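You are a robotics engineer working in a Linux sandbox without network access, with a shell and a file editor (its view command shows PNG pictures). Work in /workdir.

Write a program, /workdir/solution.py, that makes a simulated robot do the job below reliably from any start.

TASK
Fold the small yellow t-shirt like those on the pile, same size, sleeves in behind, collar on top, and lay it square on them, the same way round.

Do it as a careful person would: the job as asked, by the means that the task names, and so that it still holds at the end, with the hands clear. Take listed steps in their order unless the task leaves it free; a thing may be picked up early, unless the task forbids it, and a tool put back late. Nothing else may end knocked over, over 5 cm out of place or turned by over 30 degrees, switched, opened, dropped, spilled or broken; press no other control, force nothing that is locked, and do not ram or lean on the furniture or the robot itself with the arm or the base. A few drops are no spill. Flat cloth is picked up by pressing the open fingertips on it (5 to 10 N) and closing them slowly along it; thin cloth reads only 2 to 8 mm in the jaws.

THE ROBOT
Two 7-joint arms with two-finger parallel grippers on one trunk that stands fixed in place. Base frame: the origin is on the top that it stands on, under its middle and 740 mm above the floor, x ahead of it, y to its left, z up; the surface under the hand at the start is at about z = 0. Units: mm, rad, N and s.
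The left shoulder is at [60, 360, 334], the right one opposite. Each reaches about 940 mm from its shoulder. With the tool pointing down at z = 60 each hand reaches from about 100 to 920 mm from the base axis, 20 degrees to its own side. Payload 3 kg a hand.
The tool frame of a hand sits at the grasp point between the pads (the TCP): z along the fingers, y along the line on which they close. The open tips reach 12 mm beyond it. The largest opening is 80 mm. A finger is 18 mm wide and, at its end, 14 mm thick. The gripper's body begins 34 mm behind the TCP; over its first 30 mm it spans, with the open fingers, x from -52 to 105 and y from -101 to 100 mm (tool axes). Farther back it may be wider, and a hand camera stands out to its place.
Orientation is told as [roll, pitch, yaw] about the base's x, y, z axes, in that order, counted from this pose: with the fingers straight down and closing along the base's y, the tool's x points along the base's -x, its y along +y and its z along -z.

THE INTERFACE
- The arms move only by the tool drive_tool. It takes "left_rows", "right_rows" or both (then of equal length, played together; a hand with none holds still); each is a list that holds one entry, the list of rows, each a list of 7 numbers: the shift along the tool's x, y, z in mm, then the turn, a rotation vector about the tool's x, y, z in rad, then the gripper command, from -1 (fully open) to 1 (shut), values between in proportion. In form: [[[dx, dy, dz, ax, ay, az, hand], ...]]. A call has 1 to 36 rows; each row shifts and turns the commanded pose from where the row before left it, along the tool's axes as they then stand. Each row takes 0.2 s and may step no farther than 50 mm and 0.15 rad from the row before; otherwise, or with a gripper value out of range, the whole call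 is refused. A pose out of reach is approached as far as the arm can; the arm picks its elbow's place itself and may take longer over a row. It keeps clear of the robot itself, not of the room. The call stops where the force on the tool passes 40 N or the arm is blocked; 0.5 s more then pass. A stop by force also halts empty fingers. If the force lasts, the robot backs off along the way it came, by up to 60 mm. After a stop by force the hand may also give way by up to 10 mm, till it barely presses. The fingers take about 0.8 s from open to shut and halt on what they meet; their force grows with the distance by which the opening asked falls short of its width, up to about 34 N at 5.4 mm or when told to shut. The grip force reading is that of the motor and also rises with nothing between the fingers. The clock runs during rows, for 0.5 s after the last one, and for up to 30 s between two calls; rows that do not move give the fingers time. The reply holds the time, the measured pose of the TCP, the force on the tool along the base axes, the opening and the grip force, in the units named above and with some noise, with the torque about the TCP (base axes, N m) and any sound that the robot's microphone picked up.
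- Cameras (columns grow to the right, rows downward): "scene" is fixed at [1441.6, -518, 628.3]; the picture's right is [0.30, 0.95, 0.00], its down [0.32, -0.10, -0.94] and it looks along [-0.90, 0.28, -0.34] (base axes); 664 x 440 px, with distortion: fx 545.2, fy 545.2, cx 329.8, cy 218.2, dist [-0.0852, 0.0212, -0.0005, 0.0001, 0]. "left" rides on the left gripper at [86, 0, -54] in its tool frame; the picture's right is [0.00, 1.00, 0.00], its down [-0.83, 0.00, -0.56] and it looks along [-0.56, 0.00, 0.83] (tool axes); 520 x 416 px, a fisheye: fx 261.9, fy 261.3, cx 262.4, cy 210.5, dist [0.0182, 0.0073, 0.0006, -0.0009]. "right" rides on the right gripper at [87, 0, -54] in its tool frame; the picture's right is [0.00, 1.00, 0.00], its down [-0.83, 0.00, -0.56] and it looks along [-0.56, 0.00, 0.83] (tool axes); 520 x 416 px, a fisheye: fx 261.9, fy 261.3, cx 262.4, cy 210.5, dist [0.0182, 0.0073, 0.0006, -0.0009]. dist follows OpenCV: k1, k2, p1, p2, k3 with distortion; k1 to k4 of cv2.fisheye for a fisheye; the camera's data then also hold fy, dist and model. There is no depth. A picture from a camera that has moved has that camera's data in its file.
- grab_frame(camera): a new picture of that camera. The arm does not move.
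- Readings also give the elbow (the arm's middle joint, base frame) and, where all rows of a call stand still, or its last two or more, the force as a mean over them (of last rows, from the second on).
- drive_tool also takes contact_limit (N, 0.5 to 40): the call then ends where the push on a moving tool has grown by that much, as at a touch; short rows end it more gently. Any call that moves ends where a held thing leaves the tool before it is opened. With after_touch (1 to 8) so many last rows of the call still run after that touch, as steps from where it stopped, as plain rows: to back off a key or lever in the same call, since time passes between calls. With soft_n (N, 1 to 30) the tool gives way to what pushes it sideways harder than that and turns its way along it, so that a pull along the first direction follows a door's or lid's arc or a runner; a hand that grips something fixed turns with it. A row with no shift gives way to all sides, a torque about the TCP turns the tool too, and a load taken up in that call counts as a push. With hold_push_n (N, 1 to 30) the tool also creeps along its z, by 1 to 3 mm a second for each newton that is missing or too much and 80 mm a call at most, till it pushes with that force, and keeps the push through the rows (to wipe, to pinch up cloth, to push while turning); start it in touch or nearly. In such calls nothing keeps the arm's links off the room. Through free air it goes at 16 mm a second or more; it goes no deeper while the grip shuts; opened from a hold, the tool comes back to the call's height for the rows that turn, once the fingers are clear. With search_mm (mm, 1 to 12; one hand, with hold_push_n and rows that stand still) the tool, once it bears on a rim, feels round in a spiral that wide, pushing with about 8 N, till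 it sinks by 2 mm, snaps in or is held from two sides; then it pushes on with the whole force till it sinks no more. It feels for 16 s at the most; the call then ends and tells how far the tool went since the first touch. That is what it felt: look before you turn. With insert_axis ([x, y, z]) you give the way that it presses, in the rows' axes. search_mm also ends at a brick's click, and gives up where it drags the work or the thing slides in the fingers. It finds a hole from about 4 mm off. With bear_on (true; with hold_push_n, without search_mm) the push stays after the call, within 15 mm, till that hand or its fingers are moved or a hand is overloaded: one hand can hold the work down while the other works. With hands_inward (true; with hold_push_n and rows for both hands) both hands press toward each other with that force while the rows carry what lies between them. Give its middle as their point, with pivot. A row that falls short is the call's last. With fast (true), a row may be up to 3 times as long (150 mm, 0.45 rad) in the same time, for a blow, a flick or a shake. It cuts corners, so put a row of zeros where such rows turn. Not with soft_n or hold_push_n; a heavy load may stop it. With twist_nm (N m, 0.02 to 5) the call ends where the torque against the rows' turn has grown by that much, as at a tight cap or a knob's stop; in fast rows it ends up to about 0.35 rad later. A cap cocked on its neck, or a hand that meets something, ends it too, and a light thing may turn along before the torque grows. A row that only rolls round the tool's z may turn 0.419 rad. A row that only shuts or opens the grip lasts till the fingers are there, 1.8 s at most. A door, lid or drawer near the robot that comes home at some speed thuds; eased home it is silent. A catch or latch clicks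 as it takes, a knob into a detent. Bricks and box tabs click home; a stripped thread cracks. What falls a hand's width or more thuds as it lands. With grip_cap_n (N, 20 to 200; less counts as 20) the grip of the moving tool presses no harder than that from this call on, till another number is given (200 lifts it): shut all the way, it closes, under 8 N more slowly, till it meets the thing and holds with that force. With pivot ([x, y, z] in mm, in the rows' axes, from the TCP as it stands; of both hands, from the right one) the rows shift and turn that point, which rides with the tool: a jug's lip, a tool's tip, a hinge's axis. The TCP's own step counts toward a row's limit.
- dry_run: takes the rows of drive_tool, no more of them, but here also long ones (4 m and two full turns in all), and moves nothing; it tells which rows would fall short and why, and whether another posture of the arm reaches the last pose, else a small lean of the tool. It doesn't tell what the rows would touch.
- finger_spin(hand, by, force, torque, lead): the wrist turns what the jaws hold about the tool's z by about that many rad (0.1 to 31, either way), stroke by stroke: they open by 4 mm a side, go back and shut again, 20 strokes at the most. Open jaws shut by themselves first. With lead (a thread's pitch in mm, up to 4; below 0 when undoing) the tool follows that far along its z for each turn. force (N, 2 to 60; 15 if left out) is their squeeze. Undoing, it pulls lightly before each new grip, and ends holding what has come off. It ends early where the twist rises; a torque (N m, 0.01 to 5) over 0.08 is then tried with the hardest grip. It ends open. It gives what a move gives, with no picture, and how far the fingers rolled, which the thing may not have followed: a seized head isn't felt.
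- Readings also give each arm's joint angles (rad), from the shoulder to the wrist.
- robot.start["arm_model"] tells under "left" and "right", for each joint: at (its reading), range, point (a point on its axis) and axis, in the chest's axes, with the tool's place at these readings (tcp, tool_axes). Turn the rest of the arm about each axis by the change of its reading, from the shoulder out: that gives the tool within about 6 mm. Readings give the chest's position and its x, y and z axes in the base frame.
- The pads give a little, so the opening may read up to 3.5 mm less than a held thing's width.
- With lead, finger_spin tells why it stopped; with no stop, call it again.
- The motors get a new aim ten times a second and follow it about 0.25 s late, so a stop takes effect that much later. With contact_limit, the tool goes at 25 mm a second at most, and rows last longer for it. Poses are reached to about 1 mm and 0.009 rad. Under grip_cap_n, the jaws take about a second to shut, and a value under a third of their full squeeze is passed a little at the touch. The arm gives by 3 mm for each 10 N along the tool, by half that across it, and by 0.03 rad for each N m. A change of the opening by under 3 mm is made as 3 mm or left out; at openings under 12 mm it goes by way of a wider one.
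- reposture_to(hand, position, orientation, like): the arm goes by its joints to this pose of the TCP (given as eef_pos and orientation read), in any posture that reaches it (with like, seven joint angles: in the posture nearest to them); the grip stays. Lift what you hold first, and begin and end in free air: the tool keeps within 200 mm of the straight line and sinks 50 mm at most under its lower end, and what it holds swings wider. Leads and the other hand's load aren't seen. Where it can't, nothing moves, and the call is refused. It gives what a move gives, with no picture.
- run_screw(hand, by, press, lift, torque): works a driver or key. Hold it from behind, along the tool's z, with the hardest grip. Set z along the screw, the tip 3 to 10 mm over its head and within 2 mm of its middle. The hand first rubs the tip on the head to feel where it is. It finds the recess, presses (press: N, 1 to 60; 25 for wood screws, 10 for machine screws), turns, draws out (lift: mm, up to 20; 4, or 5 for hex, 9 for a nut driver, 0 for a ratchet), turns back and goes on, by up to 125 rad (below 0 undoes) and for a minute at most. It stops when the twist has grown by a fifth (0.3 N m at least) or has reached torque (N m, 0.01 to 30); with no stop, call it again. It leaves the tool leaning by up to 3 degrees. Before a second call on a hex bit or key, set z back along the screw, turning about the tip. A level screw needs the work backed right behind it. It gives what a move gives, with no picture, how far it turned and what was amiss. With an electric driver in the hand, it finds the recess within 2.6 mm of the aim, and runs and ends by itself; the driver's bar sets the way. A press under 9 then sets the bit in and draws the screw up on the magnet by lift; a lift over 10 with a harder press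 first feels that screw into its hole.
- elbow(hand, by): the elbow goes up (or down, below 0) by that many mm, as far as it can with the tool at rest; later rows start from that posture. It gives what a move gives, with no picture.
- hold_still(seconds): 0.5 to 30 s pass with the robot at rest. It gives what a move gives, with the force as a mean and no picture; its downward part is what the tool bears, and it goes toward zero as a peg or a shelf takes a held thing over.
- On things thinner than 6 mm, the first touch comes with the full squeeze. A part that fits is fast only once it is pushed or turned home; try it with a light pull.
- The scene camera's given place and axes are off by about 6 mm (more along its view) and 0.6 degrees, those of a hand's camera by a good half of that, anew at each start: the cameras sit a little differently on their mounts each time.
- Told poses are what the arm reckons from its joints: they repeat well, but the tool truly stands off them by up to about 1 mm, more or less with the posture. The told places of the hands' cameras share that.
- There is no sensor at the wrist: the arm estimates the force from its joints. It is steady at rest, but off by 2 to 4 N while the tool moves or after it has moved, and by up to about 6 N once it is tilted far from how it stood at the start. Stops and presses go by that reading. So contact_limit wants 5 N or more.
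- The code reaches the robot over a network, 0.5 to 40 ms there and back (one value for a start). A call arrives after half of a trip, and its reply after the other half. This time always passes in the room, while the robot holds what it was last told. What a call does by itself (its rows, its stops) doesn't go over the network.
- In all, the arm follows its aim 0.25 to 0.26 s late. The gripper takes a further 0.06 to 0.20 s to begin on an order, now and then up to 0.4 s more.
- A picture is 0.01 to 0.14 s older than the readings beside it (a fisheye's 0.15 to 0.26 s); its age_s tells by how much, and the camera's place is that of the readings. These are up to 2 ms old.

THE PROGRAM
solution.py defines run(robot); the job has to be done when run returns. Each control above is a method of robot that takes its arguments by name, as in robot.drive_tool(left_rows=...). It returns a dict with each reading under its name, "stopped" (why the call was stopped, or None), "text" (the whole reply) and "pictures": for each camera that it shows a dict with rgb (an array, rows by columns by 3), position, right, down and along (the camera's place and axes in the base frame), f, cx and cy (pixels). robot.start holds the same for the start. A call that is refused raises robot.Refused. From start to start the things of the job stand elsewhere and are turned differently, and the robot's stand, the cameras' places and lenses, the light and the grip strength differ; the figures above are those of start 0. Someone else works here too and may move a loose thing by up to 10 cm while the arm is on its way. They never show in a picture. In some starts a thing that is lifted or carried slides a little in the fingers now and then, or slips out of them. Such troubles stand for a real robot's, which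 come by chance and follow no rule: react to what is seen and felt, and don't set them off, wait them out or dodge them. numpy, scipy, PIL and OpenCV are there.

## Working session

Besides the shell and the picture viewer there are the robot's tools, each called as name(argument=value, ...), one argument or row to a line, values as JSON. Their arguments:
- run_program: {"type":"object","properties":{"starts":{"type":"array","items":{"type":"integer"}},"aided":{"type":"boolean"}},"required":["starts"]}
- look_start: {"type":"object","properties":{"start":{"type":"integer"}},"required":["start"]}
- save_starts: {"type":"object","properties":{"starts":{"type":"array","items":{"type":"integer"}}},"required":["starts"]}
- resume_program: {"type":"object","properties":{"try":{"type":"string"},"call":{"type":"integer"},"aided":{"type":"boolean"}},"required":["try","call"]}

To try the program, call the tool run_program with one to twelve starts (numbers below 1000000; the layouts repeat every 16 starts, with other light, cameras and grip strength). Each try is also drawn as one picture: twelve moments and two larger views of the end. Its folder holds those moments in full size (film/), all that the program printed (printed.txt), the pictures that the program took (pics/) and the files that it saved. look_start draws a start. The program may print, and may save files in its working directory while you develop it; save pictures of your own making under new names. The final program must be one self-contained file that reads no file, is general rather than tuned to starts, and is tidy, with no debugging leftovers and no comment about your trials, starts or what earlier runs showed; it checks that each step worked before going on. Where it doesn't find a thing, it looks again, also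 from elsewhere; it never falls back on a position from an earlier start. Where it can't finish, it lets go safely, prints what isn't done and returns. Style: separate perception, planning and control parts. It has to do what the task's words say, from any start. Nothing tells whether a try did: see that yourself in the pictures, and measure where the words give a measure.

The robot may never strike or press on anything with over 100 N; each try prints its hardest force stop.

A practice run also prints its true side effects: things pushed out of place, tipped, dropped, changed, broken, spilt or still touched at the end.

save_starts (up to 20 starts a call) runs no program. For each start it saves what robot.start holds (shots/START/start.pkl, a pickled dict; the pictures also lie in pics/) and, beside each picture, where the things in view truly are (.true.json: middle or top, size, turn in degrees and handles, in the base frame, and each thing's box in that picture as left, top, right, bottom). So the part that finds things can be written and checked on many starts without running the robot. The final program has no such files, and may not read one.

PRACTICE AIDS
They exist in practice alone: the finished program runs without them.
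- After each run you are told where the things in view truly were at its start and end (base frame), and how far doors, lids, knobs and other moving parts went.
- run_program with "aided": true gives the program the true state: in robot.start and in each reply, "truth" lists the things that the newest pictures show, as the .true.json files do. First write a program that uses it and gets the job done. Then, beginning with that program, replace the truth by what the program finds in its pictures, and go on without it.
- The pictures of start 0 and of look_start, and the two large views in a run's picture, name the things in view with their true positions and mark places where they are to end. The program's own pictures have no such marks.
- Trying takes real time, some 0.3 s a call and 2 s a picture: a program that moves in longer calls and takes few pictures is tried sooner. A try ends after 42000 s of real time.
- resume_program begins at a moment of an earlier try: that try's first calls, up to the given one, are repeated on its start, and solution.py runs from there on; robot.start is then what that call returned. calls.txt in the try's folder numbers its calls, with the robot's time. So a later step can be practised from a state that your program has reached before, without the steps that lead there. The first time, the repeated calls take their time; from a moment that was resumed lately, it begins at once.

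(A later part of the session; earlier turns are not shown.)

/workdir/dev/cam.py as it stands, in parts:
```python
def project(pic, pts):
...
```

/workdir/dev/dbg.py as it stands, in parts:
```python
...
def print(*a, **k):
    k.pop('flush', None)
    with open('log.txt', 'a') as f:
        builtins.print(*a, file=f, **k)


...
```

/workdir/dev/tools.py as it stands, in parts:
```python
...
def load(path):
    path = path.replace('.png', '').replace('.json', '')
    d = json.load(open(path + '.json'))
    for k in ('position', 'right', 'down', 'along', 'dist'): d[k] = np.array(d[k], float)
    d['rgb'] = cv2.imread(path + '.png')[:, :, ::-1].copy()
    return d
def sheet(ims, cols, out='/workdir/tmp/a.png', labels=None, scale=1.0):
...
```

```bash
cd /workdir && cat sim/acts.py sim/pol1.py sim/t3.py sim/e1.py src/25_pattern.py dev/fake.py dev/coll.py dev/tools.py dev/views.py
```

```text
"""Actions without arms."""
import numpy as np, cv2, sys, time
from scipy import ndimage
import cloth as K
from cloth import X, V, UV, KEYS
exec(open('/workdir/src/10_geometry.py').read()); exec(open('/workdir/dev/cam.py').read()); exec(open('/workdir/src/25_pattern.py').read())
G = {h: K.Grip() for h in HANDS}; POSE = {h: np.array([300., 0, 300, 0]) for h in HANDS}
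RNG = np.random.default_rng(0); SHOTS = []


def reset(seed, edge=500, vary=True):
    global RNG
    RNG = np.random.default_rng(seed)
    for g in G.values(): g.drop()
    K.set_boxes([((0, 0, -500), (3000, 3000, 500), 0)])
    if vary: K.material(RNG.uniform(15, 24), RNG.uniform(.35, .8), RNG.uniform(.5, .9))
    K.crumple(RNG)
    K.set_boxes([((edge - 1000, 0, -20), (1000, 3000, 20), 0)])


def settle(most=1.2):
    for k in range(int(most / .1)):
        K.advance(5)
        if k and np.abs(V[:, :3]).max() < 25: break


def move(ways, speed=240.):
    """ways: hand -> list of (x, y, z[, yaw])"""
    track = {h: [POSE[h]] for h in ways}
    for pts in zip(*ways.values()):
        goal = {h: np.r_[p, track[h][-1][len(p):]] for h, p in zip(ways, pts)}
        n = max(1, int(np.ceil(max(max(norm(goal[h][:3] - track[h][-1][:3]) / speed, abs(goal[h][3] - track[h][-1][3]) / .68) for h in ways) / .04)))
        for h in ways: track[h] += list(np.linspace(track[h][-1], goal[h], n + 1)[1:])
    for h in ways:
        t = np.array([track[h][0]] * 3 + track[h] + [track[h][-1]] * 10); track[h] = ndimage.uniform_filter1d(t, 6, axis=0, mode='nearest')
    for row in zip(*track.values()):
        for h, p in zip(ways, row): POSE[h] = p; G[h].aim(p[:3], rpy(0, 0, p[3]))
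        K.advance(2)


def pinch(grabs, gap=44, most=None):
    for h, (p, yaw) in grabs.items():
        n = K.layers_at(p); floor = 42 if False else 0
        POSE[h] = np.array([p[0], p[1], 12 + min(n, 6) * 1.8 + floor, yaw])
        G[h].take(POSE[h][:3], rpy(0, 0, yaw), gap, most or (4 if n <= 4 else RNG.integers(2, 5)))
    for s in np.linspace(0, 1, 9)[1:]:
        for h in grabs: G[h].shut(s); G[h].aim(POSE[h][:3], rpy(0, 0, POSE[h][3]))
        K.advance(2)
    return all(len(G[h].idx) for h in grabs)


def release(*hands):
    for h in hands: G[h].drop()
    settle()


def picture():
    x = X[:, :3].astype(float); shape = (int((BOX[1] - BOX[0]) / RES), int((BOX[3] - BOX[2]) / RES))
    scr = np.column_stack([to_cell(x[:, :2])[:, ::-1], 2000 - x[:, 2]])
    m, col, _ = K.draw(scr, np.array([0, 0, 1e5]), shape)
    im = np.zeros(shape + (3,), np.uint8); im[:] = (100, 125, 170); im[m] = col
    return im, ndimage.binary_fill_holes(m)


def shot(tag, view=0, marks=()):
    im = K.top_view(size=640, view=view); c = (X[:, :2].min(0) + X[:, :2].max(0)) / 2
    for p in marks: cv2.circle(im, tuple(int(v) for v in ((np.array(p[:2]) - c) / 2 + 160)[::-1]), 4, (255, 0, 0), 2)
    SHOTS.append((im, tag))


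def show(cols, scale=.62):
    K.sheet([s[0] for s in SHOTS], cols, [s[1] for s in SHOTS], scale)


def cover():
    return picture()[1].sum() * RES ** 2 / (2 * cv2.contourArea(np.array(K.HALF, np.float32)))


def held(h):
    w = G[h].where()
    return None if w is None else np.round(w).astype(int).tolist()


def taut(a='left', b='right'):
    """how far apart the hands can be"""
    return norm(UV[G[a].idx][:, None] - UV[G[b].idx]).min() + 14


def farthest(m, p):
    c = outline(m); return c[np.argmax(norm(c - np.array(p[:2])))]


def grab(m, p, along=0):
    u = inward(m, p)
    return (p + u * 10, angle_of(u) - np.pi / 2) if along else (p + u * 20, angle_of(u))


def corner(k):
    return X[KEYS[k], :3].astype(float)


def where(v, u):
    k = np.argsort(norm(UV - [v, u]) + 100 * (K.SIDE < 0))[:6]
    A = np.linalg.lstsq(np.c_[UV[k], np.ones(6)], X[k, :3], rcond=None)[0]
    return (np.r_[v, u, 1] @ A)[:2]


def arc(g, to, rise=0.85, z0=16, z1=28, n=6):
    r = norm(to - g) / 2
    return [at(g + (to - g) * (1 - np.cos(t)) / 2, z0 + (z1 - z0) * t / np.pi + rise * r * np.sin(t)) for t in np.linspace(0, np.pi, n + 1)[1:]]


def measure():
    m = picture()[1]; pts = to_mm(np.argwhere(m)).astype(np.float32)
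    (cx, cy), (a, b), ang = cv2.minAreaRect(pts)
    return '%dx%d f%.2f z%d' % (min(a, b), max(a, b), m.sum() * RES ** 2 / ((a + 2) * (b + 2)), X[:, 2].max())


def save():
    return X.copy()


def restore(s):
    for g in G.values(): g.drop()
    K.place(s[:, :3])


def shake(hands, step, times=4, fast=3):
    """rows of 0.2 s to and fro, followed with lag"""
    base = {h: POSE[h].copy() for h in hands}
    t = np.r_[0, np.tile([1, 0], times), 0, 0, 0]; t = np.interp(np.arange(0, len(t) - 1, .1), np.arange(len(t)), t)
    for k in range(2): t = ndimage.uniform_filter1d(t, 5, mode='nearest')
    for s in t:
        for h in hands: G[h].aim(base[h][:3] + s * np.array(step), rpy(0, 0, base[h][3]))
        K.advance(1)


def front_area():
    x = X[:, :3].astype(float); scr = np.column_stack([(x[:, 1] - x[:, 1].min()) / 2 + 3, (x[:, 2].max() - x[:, 2]) / 2 + 3, 2000 - x[:, 0]])
    return K.draw(scr, np.array([1e5, 0, 0]), (300, 300))[0].sum() * 4 / SHIRT.area


def name(h):
    if not len(G[h].idx): return 'none'
    uv = UV[G[h].idx]
    if norm(uv - uv.mean(0)).max() > 48: return 'dirty'
    v, u = uv.mean(0); s = '+' if v > 0 else '-'; v = abs(v)
    return ('H' + s if u < 45 and v > 100 else 'hem' if u < 45 else 'S' + s if v > 185 else 'sh' + s if u > 320 and v > 95 else 'N' + s if u > 360 else 'side' if v > 120 else 'mid')
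import acts, pickle
from acts import *

def lay(D, edge=500, yl=-110):
    a,b=POSE['left'],POSE['right']
    ang=angle_of(a[:2]-b[:2])-np.pi/2
    ya,yb=a[3]-ang,b[3]-ang
    path=[(430,400),(edge+50,360),(edge+50,280),(330,110),(230,50),(190,22)]
    move({'left':[at(a,100)]+[(x,yl,z,ya) for x,z in path],'right':[at(b,100)]+[(x,yl-D,z,yb) for x,z in path]},200)
    release('left','right')

def trail(h,high=600,way=-1):
    a=POSE[h]; y=-80 if way<0 else -560
    move({h:[(a[0],a[1],110),(360,y,high),(360,y,high),(360,y+way*480,120)]})

def candidates(L):
    S=L.shape; pat=SHIRT.edge-SHIRT.normals*0
    out=[]
    for i in np.flatnonzero(L.seen>0.45):
        p=L.edge[i]; q=p-L.normals[i]*15
        me=pat[i]-SHIRT.normals[i]*15
        img=L.image(L.spread(me)); other=SHIRT.distance(L.pattern(img))
        out.append((q,me,float(np.clip((30-other)/25,0,1))*(abs(L.beyond[i])>45),L.normals[i],L.beyond[i]>0))
    # the ends of the crease
    b=L.beyond
    for i in np.flatnonzero(b*np.roll(b,1)<0):
        t=perp(L.crease[1]); t=t*np.sign((L.edge[i]-S.centre)@t)
        near=S.edge[(S.edge-L.crease[0])@L.crease[1]>-60]; tip=near[np.argmax(near@t)]
        if norm(tip-L.edge[i])<70: out.append((tip+S.inward(tip)*18,pat[i]-SHIRT.normals[i]*15,0.3,t,False))
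    return out

def choose(L):
    C=candidates(L); best=None
    if len(C)<2: return None
    q=np.array([c[0] for c in C]); me=np.array([c[1] for c in C]); dirt=np.array([c[2]+0.3*c[4] for c in C])
    i,j=np.nonzero((q[:,None,1]-q[None,:,1]>220)&(norm(me[:,None]-me[None])>280)&(q[:,None,0]<485)&(q[None,:,0]<485))
    if not len(i): return None
    d=unit(me[j]-me[i]); side=cross2(d[:,None],SHIRT.sparse[None]-me[i][:,None])>0
    cut=np.minimum(side.mean(1),1-side.mean(1))
    along=np.einsum('nk,pk->np',d,PATTERN); over=np.maximum((me[i]*d).sum(1)-along.min(1),0)+np.maximum(along.max(1)-(me[j]*d).sum(1),0)
    cost=np.maximum(cut,.2)+0.5*abs(d[:,0])+0.4*(dirt[i]+dirt[j])+over/400
    k=np.argmin(cost)
    return C[i[k]],C[j[k]],cost[k]

def episode(seed,passes=6,verbose=True):
    reset(seed); log=[]
    m=picture()[1]; p=outline(m); p=p[np.argmin(p[:,0])]
    pinch({'left':grab(m,p)}); trail('left',520); release('left')
    def retrail():
        m=picture()[1]; c=outline(m); p=c[np.argmax(c[:,1])]
        pinch({'right':grab(m,p)}); trail('right'); m=picture()[1]
        p=farthest(m,POSE['right']); pinch({'left':grab(m,p)})
    retrail()
    for n in range(passes):
        if not (len(G['left'].idx) and len(G['right'].idx)): release('left','right'); retrail(); continue
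        tag='%s %s'%(held('left'),held('right')); lay(taut()-10)
        m=picture()[1]; S=Shape(m); L=fit_shirt(S); c=choose(L) if L.score>100 else None
        pickle.dump((X.copy(),tag),open('/workdir/tmp/states/%d_%d.pkl'%(seed,n),'wb'))
        log.append('%d'%L.score)
        if c:
            shot(tag.replace(' ','')+' %d'%L.score,marks=[c[0][0],c[1][0]])
            pinch({h:(k[0],angle_of(k[3])) for h,k in zip(HANDS,c)},36)
        else:
            far=S.edge@[1,0]; a=S.edge[np.argmax(S.edge@unit([.8,1]))]; b=S.edge[np.argmax(S.edge@unit([.8,-1]))]
            if a[1]-b[1]>200:
                shot(tag.replace(' ','')+' %d*'%L.score,marks=[a,b]); pinch({'left':grab(m,a),'right':grab(m,b)},36)
            else:
                shot(tag.replace(' ','')+' %d T'%L.score); retrail()
    print(seed,log,flush=True)
if __name__=='__main__':
    t0=time.time()
    for seed in range(int(sys.argv[1]),int(sys.argv[2])): episode(seed)
    print(time.time()-t0); K.sheet([s[0][40:280] for s in SHOTS],6,[s[1] for s in SHOTS],.68,sys.argv[3])
import acts
from acts import *
t0=time.time()
for mat in ((15,.4,.6),(20,.6,.7),(26,.8,.8)):
    K.material(*mat); K.set_boxes([((-500,0,-20),(1000,3000,20),0)])
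    K.flat(np.array([260.,-370]),-np.pi/2,1); K.advance(5)
    far=np.sign(UV[np.argmax(X[:,0]),0])
    a,b=where(far*90,14),where(far*90,385)
    pinch({'left':(a,1.57),'right':(b,1.57)},36)
    D=a[1]-b[1]-2; yh=-165; xo=560
    L=lambda x,z:(x,yh,z); R=lambda x,z:(x,yh-D,z)
    path=[(a[0]+20,120),(430,380),(xo,340),(xo,270),(330,110),(230,50),(190,22)]
    move({'left':[L(*p) for p in path],'right':[R(*p) for p in path]},190); release('left','right'); shot('A')
    gh,gs=where(-far*141,15),where(-far*182,328); v=unit(where(-far*100,200)-where(0,200))
    pinch({'left':(gh,0),'right':(gs,1.57)},36)
    move({'left':arc(gh,gh-v*2*(141-94)),'right':arc(gs,gs-v*2*(182-94))},130); release('left','right'); shot('B '+measure())
    s=save(); u=unit(where(0,300)-where(0,50))
    g=where(0,12); pinch({'right':(g,angle_of(u)-np.pi/2)}); move({'right':arc(g,g+u*2*(186-12),.7,16,38)},150); release('right'); shot('L1 '+measure())
    restore(s); a,b=where(-70,15),where(70,15); pinch({'right':(a,0),'left':(b,0)}); move({'right':arc(a,a+u*2*(186-15),.7,16,38),'left':arc(b,b+u*2*(186-15),.7,16,38)},150); release('left','right'); shot('L2 '+measure())
    s=save(); m=picture()[1]; P=to_mm(np.argwhere(m)); mid=P.mean(0); g=mid+(np.percentile((P-mid)@u,.5)+14)*u
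    for hands in ({'left':0},{'left':70,'right':-70}):
        restore(s); pinch({h:(g+perp(u)*o,angle_of(u)-np.pi/2) for h,o in hands.items()},most=12)
        move({h:[at(g+perp(u)*o+a*u,z) for a,z in ((30,120),(100,300),(100,300),(100,240),(240,90),(320,35))] for h,o in hands.items()},130); release(*hands); shot('C%d '%len(hands)+measure())
print(time.time()-t0); show(6,.68)
import acts, pickle, collections
from acts import *
from cloth import Q
def trail(h,style):
    a=POSE[h]; move({h:[(a[0],a[1],110),(360,-80,580)]})
    if 'shake' in style: shake([h],(0,0,-100))
    else: move({h:[(360,-80,580)]*3})
    if 'flat' in style: move({h:[(360,-80,520),(360,-230,450),(360,-400,330),(360,-640,100)]})
    elif 'long' in style: move({h:[(360,-80,520),(360,-560,120),(360,-760,100)]})
    else: move({h:[(360,-560,120)]})
res=collections.defaultdict(list); t0=time.time()
for seed in range(int(sys.argv[1]),int(sys.argv[2])):
    reset(seed); m=picture()[1]; p=outline(m); p=p[np.argmin(p[:,0])]
    pinch({'left':grab(m,p)}); trail('left','plain'); release('left'); m=picture()[1]; p=farthest(m,POSE['left']); s=save()
    for style in ('plain','flat','long','shake flat'):
        restore(s); pinch({'right':grab(m,p,1)},36); trail('right',style); m2=picture()[1]; q=farthest(m2,POSE['right'])
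        pinch({'left':grab(m2,q,1)},36)
        if not(len(G['left'].idx) and len(G['right'].idx)): res[style].append('none'); continue
        a,b=POSE['left'],POSE['right']; D=taut()-8
        move({'left':[at(a,100),(430,-100,400),(430,-100,400)],'right':[b,(430,-100-D,400),(430,-100-D,400)]}); f0=front_area()
        shake(HANDS,(0,0,-100)); f1=front_area(); shake(HANDS,(100,0,0)); f2=front_area()
        res[style].append('%s/%s:%d,%d,%d'%(name('right'),name('left'),f0*100,f1*100,f2*100))
for k,v in res.items(): print(k,' '.join(v))
print(time.time()-t0)


# ---------------------------------------------------------------- perception: the shirt's pattern

HALF_PATTERN = np.array([(0, 0), (155, 0), (152, 244), (188, 236), (239, 306), (148, 380), (62, 411), (51, 420),
                         (32, 408), (0, 403)], float)       # across from the middle line, up from the hem
PATTERN = np.vstack([HALF_PATTERN, HALF_PATTERN[-2:0:-1] * [-1, 1]])
CHEST = np.array([0.0, 220.0])


def cross2(a, b):
    return a[..., 0] * b[..., 1] - a[..., 1] * b[..., 0]


def turned(points, angle):
    c, s = np.cos(angle), np.sin(angle)
    return np.stack([c * points[..., 0] - s * points[..., 1], s * points[..., 0] + c * points[..., 1]], -1)


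def mirrored(points, origin, normal):
    """Folds the points that lie beyond a line back over it."""
    return points - 2 * np.maximum((points - origin) @ normal, 0)[..., None] * normal


class Shape:
    """A region of the table: its outline with outward normals, and the distance from it (negative inside)."""

    def __init__(self, mask, origin=None, step=7.0):
        self.mask = mask
        self.origin = np.array([BOX[0], BOX[2]], float) if origin is None else origin
        ring = max(cv2.findContours(mask.astype(np.uint8), cv2.RETR_EXTERNAL, cv2.CHAIN_APPROX_NONE)[0], key=len)
        ring = ndimage.gaussian_filter1d(ring[:, 0, ::-1] * RES + self.origin, 1.0, axis=0, mode="wrap")
        if cross2(ring, np.roll(ring, -1, 0)).sum() < 0:
            ring = ring[::-1]
        run = np.r_[0, np.cumsum(norm(np.roll(ring, -1, 0) - ring))]
        along = np.linspace(0, run[-1], max(int(run[-1] / step), 8), endpoint=False)
        self.edge = np.column_stack([np.interp(along, run[:-1], ring[:, k]) for k in (0, 1)])
        self.normals = turned(unit(np.roll(self.edge, -1, 0) - np.roll(self.edge, 1, 0)), -np.pi / 2)
        self.step = step
        outside, inside = (cv2.distanceTransform(m.astype(np.uint8), cv2.DIST_L2, 5) for m in (~mask, mask))
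        self.field = RES * np.where(mask, 0.5 - inside, outside - 0.5)
        self.slope = unit(np.dstack(np.gradient(cv2.GaussianBlur(self.field, (0, 0), 2.0))))
        self.points = np.argwhere(mask) * RES + self.origin
        self.sparse = np.argwhere(mask[::7, ::7]) * 7 * RES + self.origin
        self.area = len(self.points) * RES ** 2
        self.centre = self.points.mean(0)

    def cells(self, points):
        cell = np.clip(np.round((points - self.origin) / RES).astype(int), 0, np.array(self.mask.shape) - 1)
        return cell[..., 0], cell[..., 1]

    def distance(self, points):
        return self.field[self.cells(points)]

    def agreement(self, points, normals, slack=7.0):
        """How well each point, with its normal, lies on the outline (0 to 1)."""
        cells = self.cells(points)
        facing = np.clip(((self.slope[cells] * normals).sum(-1) - 0.8) / 0.15, 0, 1)
        return facing * np.exp(-(self.field[cells] / slack) ** 2)

    def inward(self, point, reach=45.0):
        return unit(self.points[norm(self.points - point) < reach].mean(0) - point)

    def creases(self, count=3):
        """The longest straight stretches of the hull, as (point, outward normal)."""
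        hull = cv2.approxPolyDP(cv2.convexHull(self.edge.astype(np.float32)), 14, True)[:, 0].astype(float)
        sides = np.roll(hull, -1, 0) - hull
        lines = []
        for k in np.argsort(-norm(sides))[:count]:
            normal = unit(perp(sides[k]))
            normal *= np.sign(normal @ (hull[k] + sides[k] / 2 - self.centre))
            share = (self.edge - hull[k]) @ sides[k] / (sides[k] @ sides[k])
            depth = ((self.edge - hull[k]) @ normal)[(share > 0.1) & (share < 0.9) & (self.normals @ normal > 0.5)]
            lines.append((hull[k] + normal * (4 + (np.median(depth) if len(depth) else 0)), normal))
        return lines


def pattern_shape():
    origin = np.array([-400.0, -180.0])
    mask = np.zeros((400, 400), np.uint8)
    cv2.fillPoly(mask, [np.round((PATTERN - origin)[:, ::-1] / RES * 8).astype(np.int32)], 1, shift=3)
    return Shape(mask > 0, origin)


SHIRT = pattern_shape()


class Lie:
    """How the shirt lies: the place of its pattern, and the line along which a part is folded back."""

    def __init__(self, shape, angle, chest, crease):
        self.shape, self.angle, self.chest, self.crease = shape, angle, chest, crease
        origin, normal = crease
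        spread, normals = self.spread(SHIRT.edge), turned(SHIRT.normals, angle)
        self.beyond = (spread - origin) @ normal
        flap = self.beyond > 0
        self.edge = mirrored(spread, origin, normal)
        self.normals = normals - 2 * (flap * (normals @ normal))[:, None] * normal
        self.seen = shape.agreement(self.edge, self.normals, np.where(flap, 12.0, 7.0)) * (np.abs(self.beyond) > 12)
        body = self.spread(SHIRT.sparse)
        self.flap_share = np.mean((body - origin) @ normal > 0)
        self.missing = np.clip((shape.distance(mirrored(body, origin, normal)) - 4) / 12, 0, 1).mean()
        extra = np.minimum(SHIRT.distance(self.pattern(shape.sparse)), SHIRT.distance(self.pattern(self.image(shape.sparse))))
        self.extra = np.clip((extra - 4) / 12, 0, 1).sum() / len(SHIRT.sparse)
        self.score = SHIRT.step * (self.seen * np.where(flap, 0.4, 1.0)).sum() - 1500 * self.missing - 5000 * self.extra

    def spread(self, pattern_points):
        return self.chest + turned(np.asarray(pattern_points, float) - CHEST, self.angle)

    def pattern(self, points):
        return CHEST + turned(points - self.chest, -self.angle)

    def image(self, points):
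        origin, normal = self.crease
        return points - 2 * ((points - origin) @ normal)[..., None] * normal


def pattern_places(shape, count=40):
    """Places of the pattern that share much of their outline with a shape: by votes, then refined."""
    angles, cell, size = np.radians(np.arange(0, 360, 5)), 10.0, 80
    votes = np.zeros((len(angles), size, size), np.float32)
    for k, angle in enumerate(angles):
        mine, theirs = np.nonzero(shape.normals @ turned(SHIRT.normals, angle).T > 0.95)
        shift = shape.edge[mine] - turned(SHIRT.edge - CHEST, angle)[theirs] - shape.centre
        index = np.clip(np.round(shift / cell).astype(int) + size // 2, 0, size - 1)
        votes[k] = np.bincount(index[:, 0] * size + index[:, 1], minlength=size * size).reshape(size, size)
    votes = ndimage.gaussian_filter(votes, (0.4, 0.7, 0.7), mode="wrap")
    peaks = np.argwhere((votes == ndimage.maximum_filter(votes, 3, mode="wrap")) & (votes > 2))
    peaks = peaks[np.argsort(-votes[tuple(peaks.T)])[:3 * count]]
    angle, chest = angles[peaks[:, 0]], shape.centre + (peaks[:, 1:] - size // 2) * cell
    for slack in (14.0, 12.0, 9.0, 7.0, 7.0):
        arm, normals = turned(SHIRT.edge - CHEST, angle[:, None]), turned(SHIRT.normals, angle[:, None])
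        weight = shape.agreement(chest[:, None] + arm, normals, slack)
        rows = np.dstack([normals, cross2(arm, normals) / 200])
        step = np.linalg.solve(np.einsum("nk,nki,nkj->nij", weight, rows, rows) + 0.3 * np.eye(3),
                               -np.einsum("nk,nki->ni", weight * shape.distance(chest[:, None] + arm), rows)[..., None])
        chest, angle = chest + step[:, :2, 0], angle + step[:, 2, 0] / 200
    covered = (shape.distance(chest[:, None] + turned(SHIRT.sparse - CHEST, angle[:, None])) < 4).mean(1)
    best = np.argsort(-(SHIRT.step * weight.sum(1) + 1000 * covered))[:count]
    return zip(angle[best], chest[best])


def fit_shirt(shape):
    creases = shape.creases()
    lies = [Lie(shape, angle, chest, crease) for angle, chest in pattern_places(shape) for crease in creases]
    return max(lies, key=lambda lie: lie.score, default=None)
# kinematic stand-in for the robot, to catch coding errors before a real try
import pickle, sys, os
exec(open('/workdir/solution.py').read())
exec(open('/workdir/dev/coll.py').read())
import builtins
class Fake:
    class Refused(Exception): pass
    def __init__(s, sid):
        s.start = pickle.load(open(f'/workdir/shots/{sid}/start.pkl', 'rb')); s.st = dict(s.start); s.sid = sid; s.n = 0
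        s.cmd = {h: (np.array(s.st[h + '_eef_pos']), rpy(*s.st[h + '_orientation'])) for h in HANDS}
        s.ch = {h: Chain(s.start['arm_model'][h], np.array([0, 0, 334.])) for h in HANDS}
        s.q = {h: np.array(s.st[h + '_joint angles']) for h in HANDS}
    def out(s, tag, worst=None):
        s.n += 1; notes = []
        for h in HANDS:
            p, R = s.cmd[h]; x, f, pts, ax = s.ch[h].forward(s.q[h])
            s.st.update({h + '_eef_pos': p.round(1).tolist(), h + '_orientation': Rotation.from_matrix(R @ DOWN).as_euler('xyz').tolist(), h + '_joint angles': s.q[h].tolist(), h + '_elbow': pts[3].round().tolist()})
            if norm(x - p) > 10: notes.append('%s SHORT %d' % (h, norm(x - p)))
            if np.minimum(s.q[h] - s.ch[h].range[:, 0], s.ch[h].range[:, 1] - s.q[h]).min() < 0.08 or abs(s.q[h][2]) > 1: notes.append('%s joints %s' % (h, s.q[h].round(2)))
        worst = worst or clearance(s.ch, s.q['left'], s.q['right'])
        if worst[0] < 45: notes.append('clear %d %s' % worst)
        if notes: builtins.print('call', s.n, tag, s.cmd['left'][0].round(), s.cmd['right'][0].round(), notes)
        return dict(s.st)
    def drive_tool(s, **kw):
        rows = {h: np.array(kw[h + '_rows'][0]) for h in HANDS if h + '_rows' in kw}; n = len(next(iter(rows.values()))); assert n <= 36
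        worst = (999, ''); big = 3 if kw.get('fast') else 1
        for i in range(n):
            for h in rows:
                p, R = s.cmd[h]; r = rows[h][i]
                assert norm(r[:3]) <= 50 * big and norm(r[3:6]) <= .15 * big
                p, R = p + R @ r[:3], R @ Rotation.from_rotvec(r[3:6]).as_matrix()
                if 'contact_limit' in kw and p[2] < 15: p[2] = 15
                s.st[h + '_grip_width'] = max(4.0, 40 * (1 - r[6])); s.cmd[h] = p, R
                s.q[h] = s.ch[h].step(s.q[h], p, R)
            worst = min(worst, clearance(s.ch, s.q['left'], s.q['right']))
        s.st['time_s'] = round(s.st['time_s'] + 0.5 + 0.2 * n, 1)
        s.st['stopped'] = 'as was asked' if 'contact_limit' in kw else None
        return s.out('drive', worst)
    def elbow(s, hand, by):
        q = s.q[hand].copy()
        for k in range(10):
            q[2] *= 0.6; q = s.ch[hand].step(q, *s.cmd[hand], held=[2])
        s.q[hand] = q; s.st['time_s'] += 1.5; s.st['stopped'] = None
        return s.out('elbow')
    def hold_still(s, **k): return s.out('still')
    def reposture_to(s, hand, position, orientation, like):
        s.cmd[hand] = np.array(position), rpy(*orientation); s.q[hand] = np.array(like); s.st['time_s'] += 2.5; s.st['stopped'] = None
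        return s.out('reposture')
    def grab_frame(s, camera):
        import glob, json
        s.n += 1
        f = f'/workdir/shots/{s.sid}/pics/000_scene.png'
        d = json.load(open(f[:-3] + 'json'))
        for k in ('position', 'right', 'down', 'along', 'dist'): d[k] = np.array(d[k], float)
        d['rgb'] = cv2.imread(f)[:, :, ::-1].copy()
        return {'pictures': {camera: d}, 'truth': json.load(open(f'/workdir/shots/{s.sid}/pics/000_scene.true.json'))['things']}
os.chdir('/workdir/tmp'); open('log.txt', 'w').close()
if len(sys.argv) > 2: exec(open(sys.argv[2]).read())
F = Fake(int(sys.argv[1])); F.start["truth"] = []; run(F); builtins.print('calls', F.n, 'time', F.st['time_s'])
def balls(C, hand, q):
    p, f, pts, ax = C.forward(np.array(q))
    S = SHOULDER[hand]
    def foot(i, j):   # point on axis i nearest to axis j
        A = np.array([ax[i], -ax[j]]).T; t = np.linalg.lstsq(A, pts[j] - pts[i], rcond=None)[0]; return pts[i] + t[0] * ax[i]
    up = foot(2, 3); el = foot(3, 2); fo = foot(4, 3); wr = foot(4, 5); j7 = foot(6, 5)
    out = []
    def seg(a, b, r, n, name): out.extend((a + (b - a) * t, r, name) for t in np.linspace(0, 1, n))
    seg(S * [1, 1, 0], S, 72, 7, 'base'); seg(S - 60 * ax[1], S + 60 * ax[1], 62, 3, 'shoulder'); seg(S, up, 62, 7, 'upper')
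    seg(el - 45 * ax[3], el + 45 * ax[3], 60, 3, 'elbow'); seg(fo, wr, 60, 9, 'fore'); seg(wr - 20 * ax[5], wr + 70 * ax[5], 50, 2, 'wrist'); seg(wr, j7, 50, 2, 'wrist')
    seg(j7 - 35 * f[:, 2], p - 125 * f[:, 2], 48, 4, 'link7')
    seg(p - 68 * f[:, 2] - 72 * f[:, 1], p - 68 * f[:, 2] + 72 * f[:, 1], 34, 5, 'hand'); seg(p - 60 * f[:, 2] + 85 * f[:, 0], p - 60 * f[:, 2], 24, 3, 'cam'); seg(p, p - 30 * f[:, 2], 15, 2, 'finger')
    return np.array([o[0] for o in out]), np.array([o[1] for o in out]), [o[2] for o in out]
def clearance(chain, ql, qr):
    a, ra, na = balls(chain['left'], 'left', ql); b, rb, nb = balls(chain['right'], 'right', qr)
    d = norm(a[:, None] - b[None]) - ra[:, None] - rb[None]; i, j = np.unravel_index(d.argmin(), d.shape)
    res = [(d[i, j], 'L' + na[i] + '-R' + nb[j])]
    for P, r, n, t in ((a, ra, na, 'L'), (b, rb, nb, 'R')):
        m = np.array([k in ('wrist', 'link7', 'hand', 'cam', 'finger') for k in n]); o = np.array([k in ('base', 'shoulder') for k in n])
        d = norm(P[m][:, None] - P[o][None]) - r[m][:, None] - r[o][None]; res.append((d.min(), t + 'own'))
        res.append(((norm(P[:, :2] - [-15, 0]) - r - np.where(P[:, 2] < 150, 45, 20)).min(), t + 'pole'))
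    return min(res)
import json, glob, os, sys, pickle
exec(open('/workdir/dev/base.py').read()); exec(open('/workdir/dev/cam.py').read())
def load(path):
    path = path.replace('.png', '').replace('.json', '')
    d = json.load(open(path + '.json'))
    for k in ('position', 'right', 'down', 'along', 'dist'): d[k] = np.array(d[k], float)
    d['rgb'] = cv2.imread(path + '.png')[:, :, ::-1].copy()
    return d
def sheet(ims, cols, out='/workdir/tmp/a.png', labels=None, scale=1.0):
    ims = [cv2.resize(i, None, fx=scale, fy=scale, interpolation=cv2.INTER_AREA if scale < 1 else cv2.INTER_CUBIC) if scale != 1 else i for i in ims]
    H = max(i.shape[0] for i in ims); W = max(i.shape[1] for i in ims)
    rows = -(-len(ims) // cols)
    S = np.zeros((rows * H, cols * W, 3), np.uint8)
    for n, i in enumerate(ims):
        r, c = divmod(n, cols)
        if i.ndim == 2: i = np.dstack([i] * 3)
        S[r * H:r * H + i.shape[0], c * W:c * W + i.shape[1]] = i
        if labels: cv2.putText(S, str(labels[n]), (c * W + 4, r * H + 16), 0, 0.55, (255, 0, 0), 2)
    cv2.imwrite(out, S[:, :, ::-1])
def grid(im, box, res, step=100):
    im = im.copy()
    for x in range(int(np.ceil(box[0] / step)) * step, box[1], step):
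        r = int((x - box[0]) / res); im[r, ::3] = 255; cv2.putText(im, str(x), (2, r - 2), 0, 0.35, (255, 255, 255), 1)
    for y in range(int(np.ceil(box[2] / step)) * step, box[3], step):
        c = int((y - box[2]) / res); im[::3, c] = 255; cv2.putText(im, str(y), (c + 2, im.shape[0] - 4), 0, 0.35, (255, 255, 255), 1)
    return im
def lastrun(n=-1):
    return sorted(glob.glob('/workdir/runs/*'))[n]
import sys
exec(open('/workdir/dev/tools.py').read())
# usage: views.py RUN [scale] [first] [last] [starts]
scale = float(sys.argv[2]) if len(sys.argv) > 2 else 1
lo = int(sys.argv[3]) if len(sys.argv) > 3 else 1
hi = int(sys.argv[4]) if len(sys.argv) > 4 else 99
runs = sorted(sum([glob.glob('/workdir/runs/' + r + '_*') for r in sys.argv[1].split(',')], []), key=lambda r: (r.split('/')[-1][:3], int(r.split('start')[-1])))
if len(sys.argv) > 5: runs = [r for r in runs if r.split('start')[-1] in sys.argv[5].split(',')]
rows = []
for r in runs:
    row = []
    for f in sorted(glob.glob(r + '/v[0-9]*.png')):
        if lo <= int(os.path.basename(f)[1:3]) <= hi:
            im = cv2.imread(f)[:, :, ::-1]
            if im.shape[1] == int((BOX[3] - BOX[2]) / RES):
                m = shirt_mask(im); c = int(np.clip((np.ptp(np.nonzero(m)[1]) // 2 + np.nonzero(m)[1].min()) if m.any() else 400, 175, im.shape[1] - 175))
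                im = im[30:310, c - 175:c + 175]
            row.append((np.ascontiguousarray(im), r.split('start')[-1] + ':' + os.path.basename(f)[1:-4]))
    rows.append(row)
n = max(map(len, rows))
if len(rows) == 1 or n <= 2:
    flat = sum(rows, []); cols = min(len(flat), 4)
else:
    flat = sum([r + [(np.zeros((4, 4, 3), np.uint8), '')] * (n - len(r)) for r in rows], []); cols = n
sheet([f[0] for f in flat], cols, labels=[f[1] for f in flat], scale=scale)
```

View /workdir/start0/pics/000_scene.png

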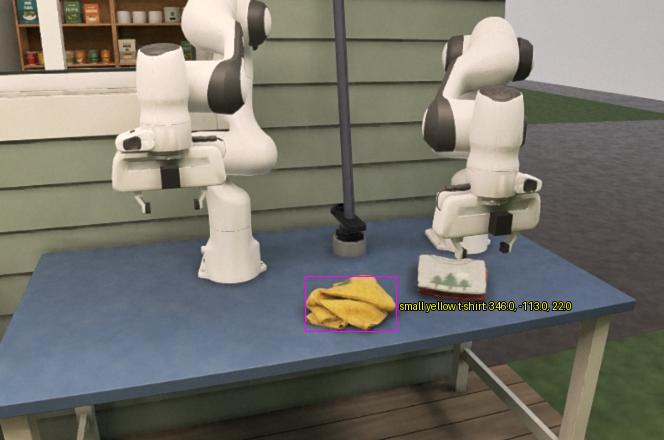

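```bash
cd /workdir && for r in runs/015_*; do echo == $r $(ls $r/v*.png | xargs -n1 basename | tr '\n' ' '); tail -n 3 $r/log.txt | cut -c1-200; done; python3 dev/views.py 015 0.55 1 8
```

```text
== runs/015_start0 v01_start.png v02_trail.png v03_diag.png
   !! #23 stopped in row 4 (right hand): the force on the tool passed its limit at 45 N (the readings are from after the stop) (ha [465.0, -122.5, 372.3] [453.9, -282.7, 355.3]
   refused right [ 469.01952215 -228.81474852  260.97160494] it found no way there; nothing moved
   ~ elbow right t 70.1 [1.4, -0.5, -1.3, 2.5, 0.0, 1.0, 0.1]
== runs/015_start12 v01_start.png v02_trail.png v03_diag.png v04_s1turn.png v05_side1.png v06_s2turn.png v07_side2.png
       ['left hand out of reach, approached as far as the arm can: row 1 (row 1: the arm would meet the other arm; short by 22.0 mm and 0.035 rad)', "left joints allow a turn about the tool's z of: [0
   refused right [ 480.2 -496.7   97.4] it found no way there; nothing moved
   ~ elbow right t 166.2 [-1.3, 0.3, 0.9, 2.6, -0.5, 0.4, -1.5]
== runs/015_start15 v01_start.png v02_trail.png v03_diag.png
shut #29 t=68.2 real=838 r: [357, -26, 18] F[-1.2, -0.8, 0.4] w2.4
   refused right [357.4 -26.3  90. ] it found no way there; nothing moved
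   ~ elbow right t 70.1 [-0.2, 0.4, 0.9, 2.7, 0.1, -0.1, -1.0]
== runs/015_start2 v01_start.png v02_trail.png v03_diag.png v04_s1turn.png v05_side1.png v06_s2turn.png v07_side2.png
       ['left hand out of reach, approached as far as the arm can: row 1 (row 1: the arm would meet the other arm; short by 37.0 mm and 0.0 rad)', "left joints allow a turn about the tool's z of: [0.6
   refused right [ 417.7 -164.9  129.6] it found no way there; nothing moved
   ~ elbow right t 132.1 [2.1, -0.1, -1.6, 2.7, -0.2, 0.4, -1.0]
== runs/015_start4 v01_start.png v02_trail.png v03_diag.png
   travel failed, moving
   refused right [ 485.56925305 -113.92644401  150.        ] it found no way there; nothing moved
   ~ elbow right t 52.5 [2.4, -0.4, -1.9, 2.5, 0.1, 0.3, -1.3]
== runs/015_start8 v01_start.png v02_trail.png v03_diag.png v04_s1turn.png v05_side1.png v06_s2turn.png v07_side2.png v08_s3turn.png v09_side3.png v10_s4turn.png v11_side4.png v12_foldB.png v13_foldL.png v14_end.png
   truth [[324, 67, 76], [261, 92, 341], [262, 117, 54], [316, 23, 43]] neck [351, 2, 2] open 0.18 top 344.0
laid #131 t=339.9 real=3351 l: [341, 152, 67] F[-0.5, 0.0, 0.0] w4.0 r: [380, -660, 380] F[0.5, -0.1, -0.1] w36.0
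   truth [[284, 48, 46], [355, 164, 71], [207, 82, 42], [308, 8, 37]] neck [347, 17, 8] open 0.27 top 91.0
```

View /workdir/tmp/a.png

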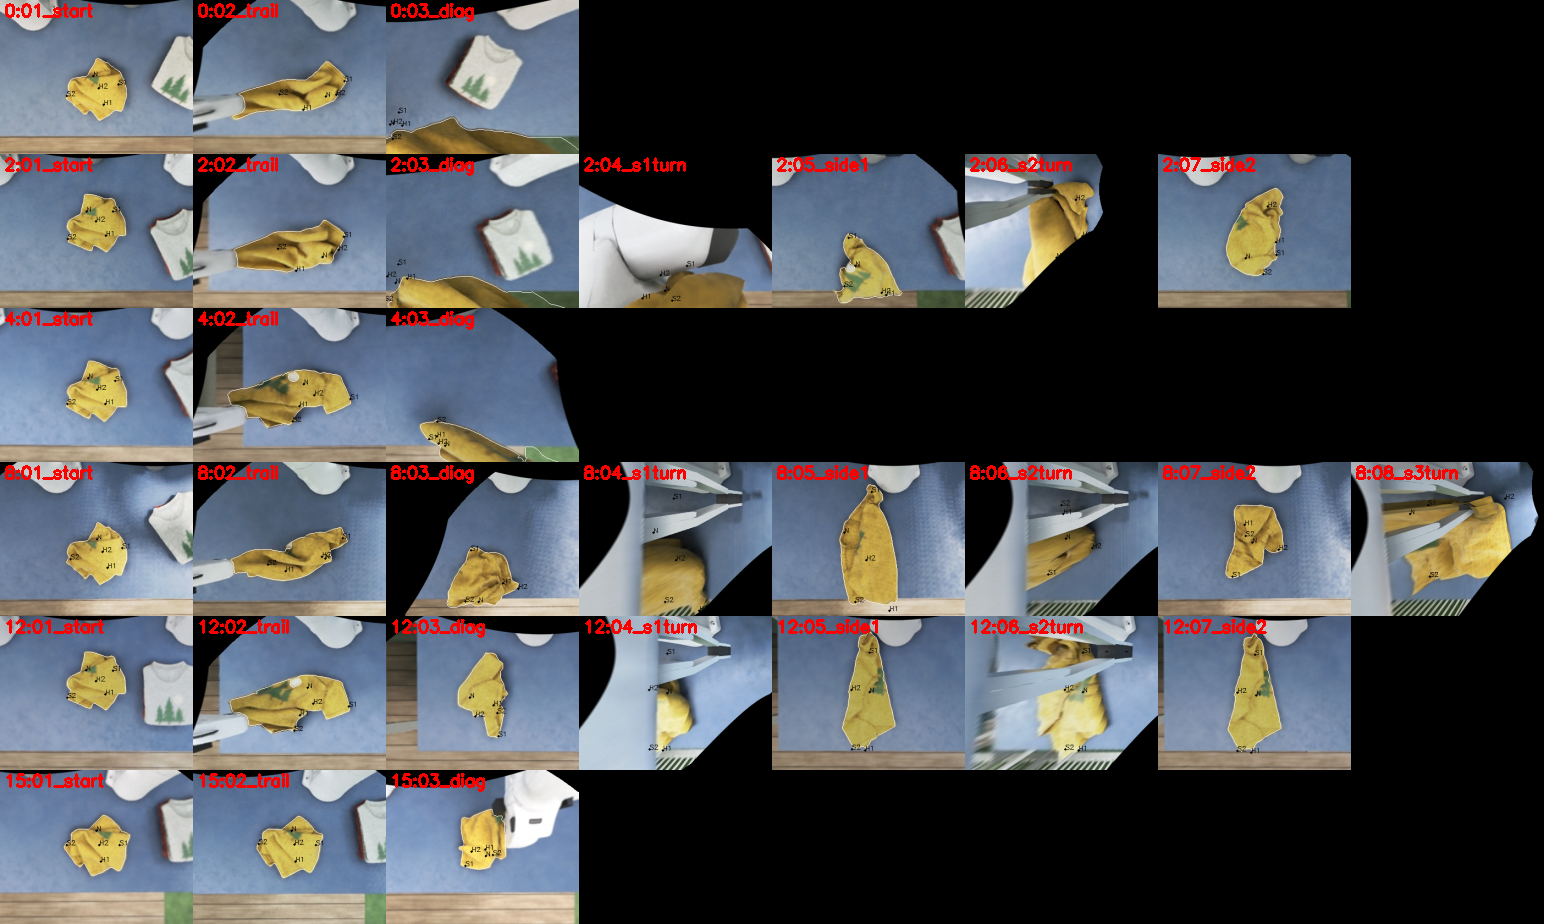

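```bash
cd /workdir && cat > tmp/sc.py <<'E'
exec(open('/workdir/dev/tools.py').read())
ims=[]
for s in range(16):
    p=load(f'/workdir/shots/{s}/pics/000_scene.png'); im=p['rgb'].copy()
    yw=0 if s in (1,4,6,11,13,15) else -320
    q=project(p,[[450,yw-200,500],[450,yw+200,500],[450,yw+200,20],[450,yw-200,20]])
    print(s,p['position'].round(),q.round().astype(int).tolist())
    cv2.polylines(im,[q.astype(np.int32)],True,(255,0,255),2); ims.append(im)
sheet(ims,4,scale=.45,labels=list(range(16)))
E
python3 tmp/sc.py; cat shots/0/pics/000_scene.true.json | head -c 1500
```

```text
0 [1442. -518.  628.] [[159, 104], [374, 95], [368, 315], [184, 344]]
1 [1013.  398.  414.] [[-95, 1], [226, -16], [245, 398], [-27, 366]]
2 [ 284. -756.  445.] [[716, -79], [465, 1], [440, 377], [559, 698]]
3 [ 873. -842.  399.] [[203, -19], [429, 24], [418, 332], [226, 448]]
4 [1082.  -21.  419.] [[35, -8], [406, -3], [393, 369], [88, 401]]
5 [ 931. -525.  516.] [[26, 34], [440, 22], [415, 386], [119, 499]]
6 [934. 767. 361.] [[114, 43], [257, 12], [265, 357], [130, 297]]
7 [978. 174. 436.] [[-33, 10], [234, -8], [253, 395], [23, 339]]
8 [1053.   -6.  313.] [[102, -7], [405, -41], [397, 383], [121, 342]]
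9 [1111.  -75.  444.] [[-99, 21], [240, 15], [256, 367], [-22, 377]]
10 [1467. -170.  603.] [[86, 101], [307, 97], [310, 328], [118, 336]]
11 [ 813. -286.  469.] [[-18, -29], [418, -8], [398, 382], [108, 577]]
12 [ 735. -694.  322.] [[77, -187], [409, -15], [402, 389], [124, 606]]
13 [1103.  -66.  356.] [[44, -15], [396, 2], [389, 367], [80, 403]]
14 [1075.   35.  529.] [[-62, 35], [251, 30], [269, 380], [18, 359]]
15 [1106.  339.  509.] [[6, 35], [302, 31], [308, 376], [65, 349]]
{"time_s": 0.0, "things": [{"name": "small yellow t-shirt", "centre": [346.0, -113.0, 22.0], "corners": [[379.0, -237.0, 5.0], [458.0, -117.0, 15.0], [361.0, -19.0, 16.0], [236.0, -123.0, 11.0]], "top_z": 65.0, "own_corners": [[400.0, -99.0, 3.0], [341.0, -118.0, 2.0], [326.0, -46.0, 1.0], [368.0, -234.0, 2.0]], "lies_open": 0.22, "neck": [295.0, -138.0, 2.0], "box": [305, 276, 396, 331]}]}
```

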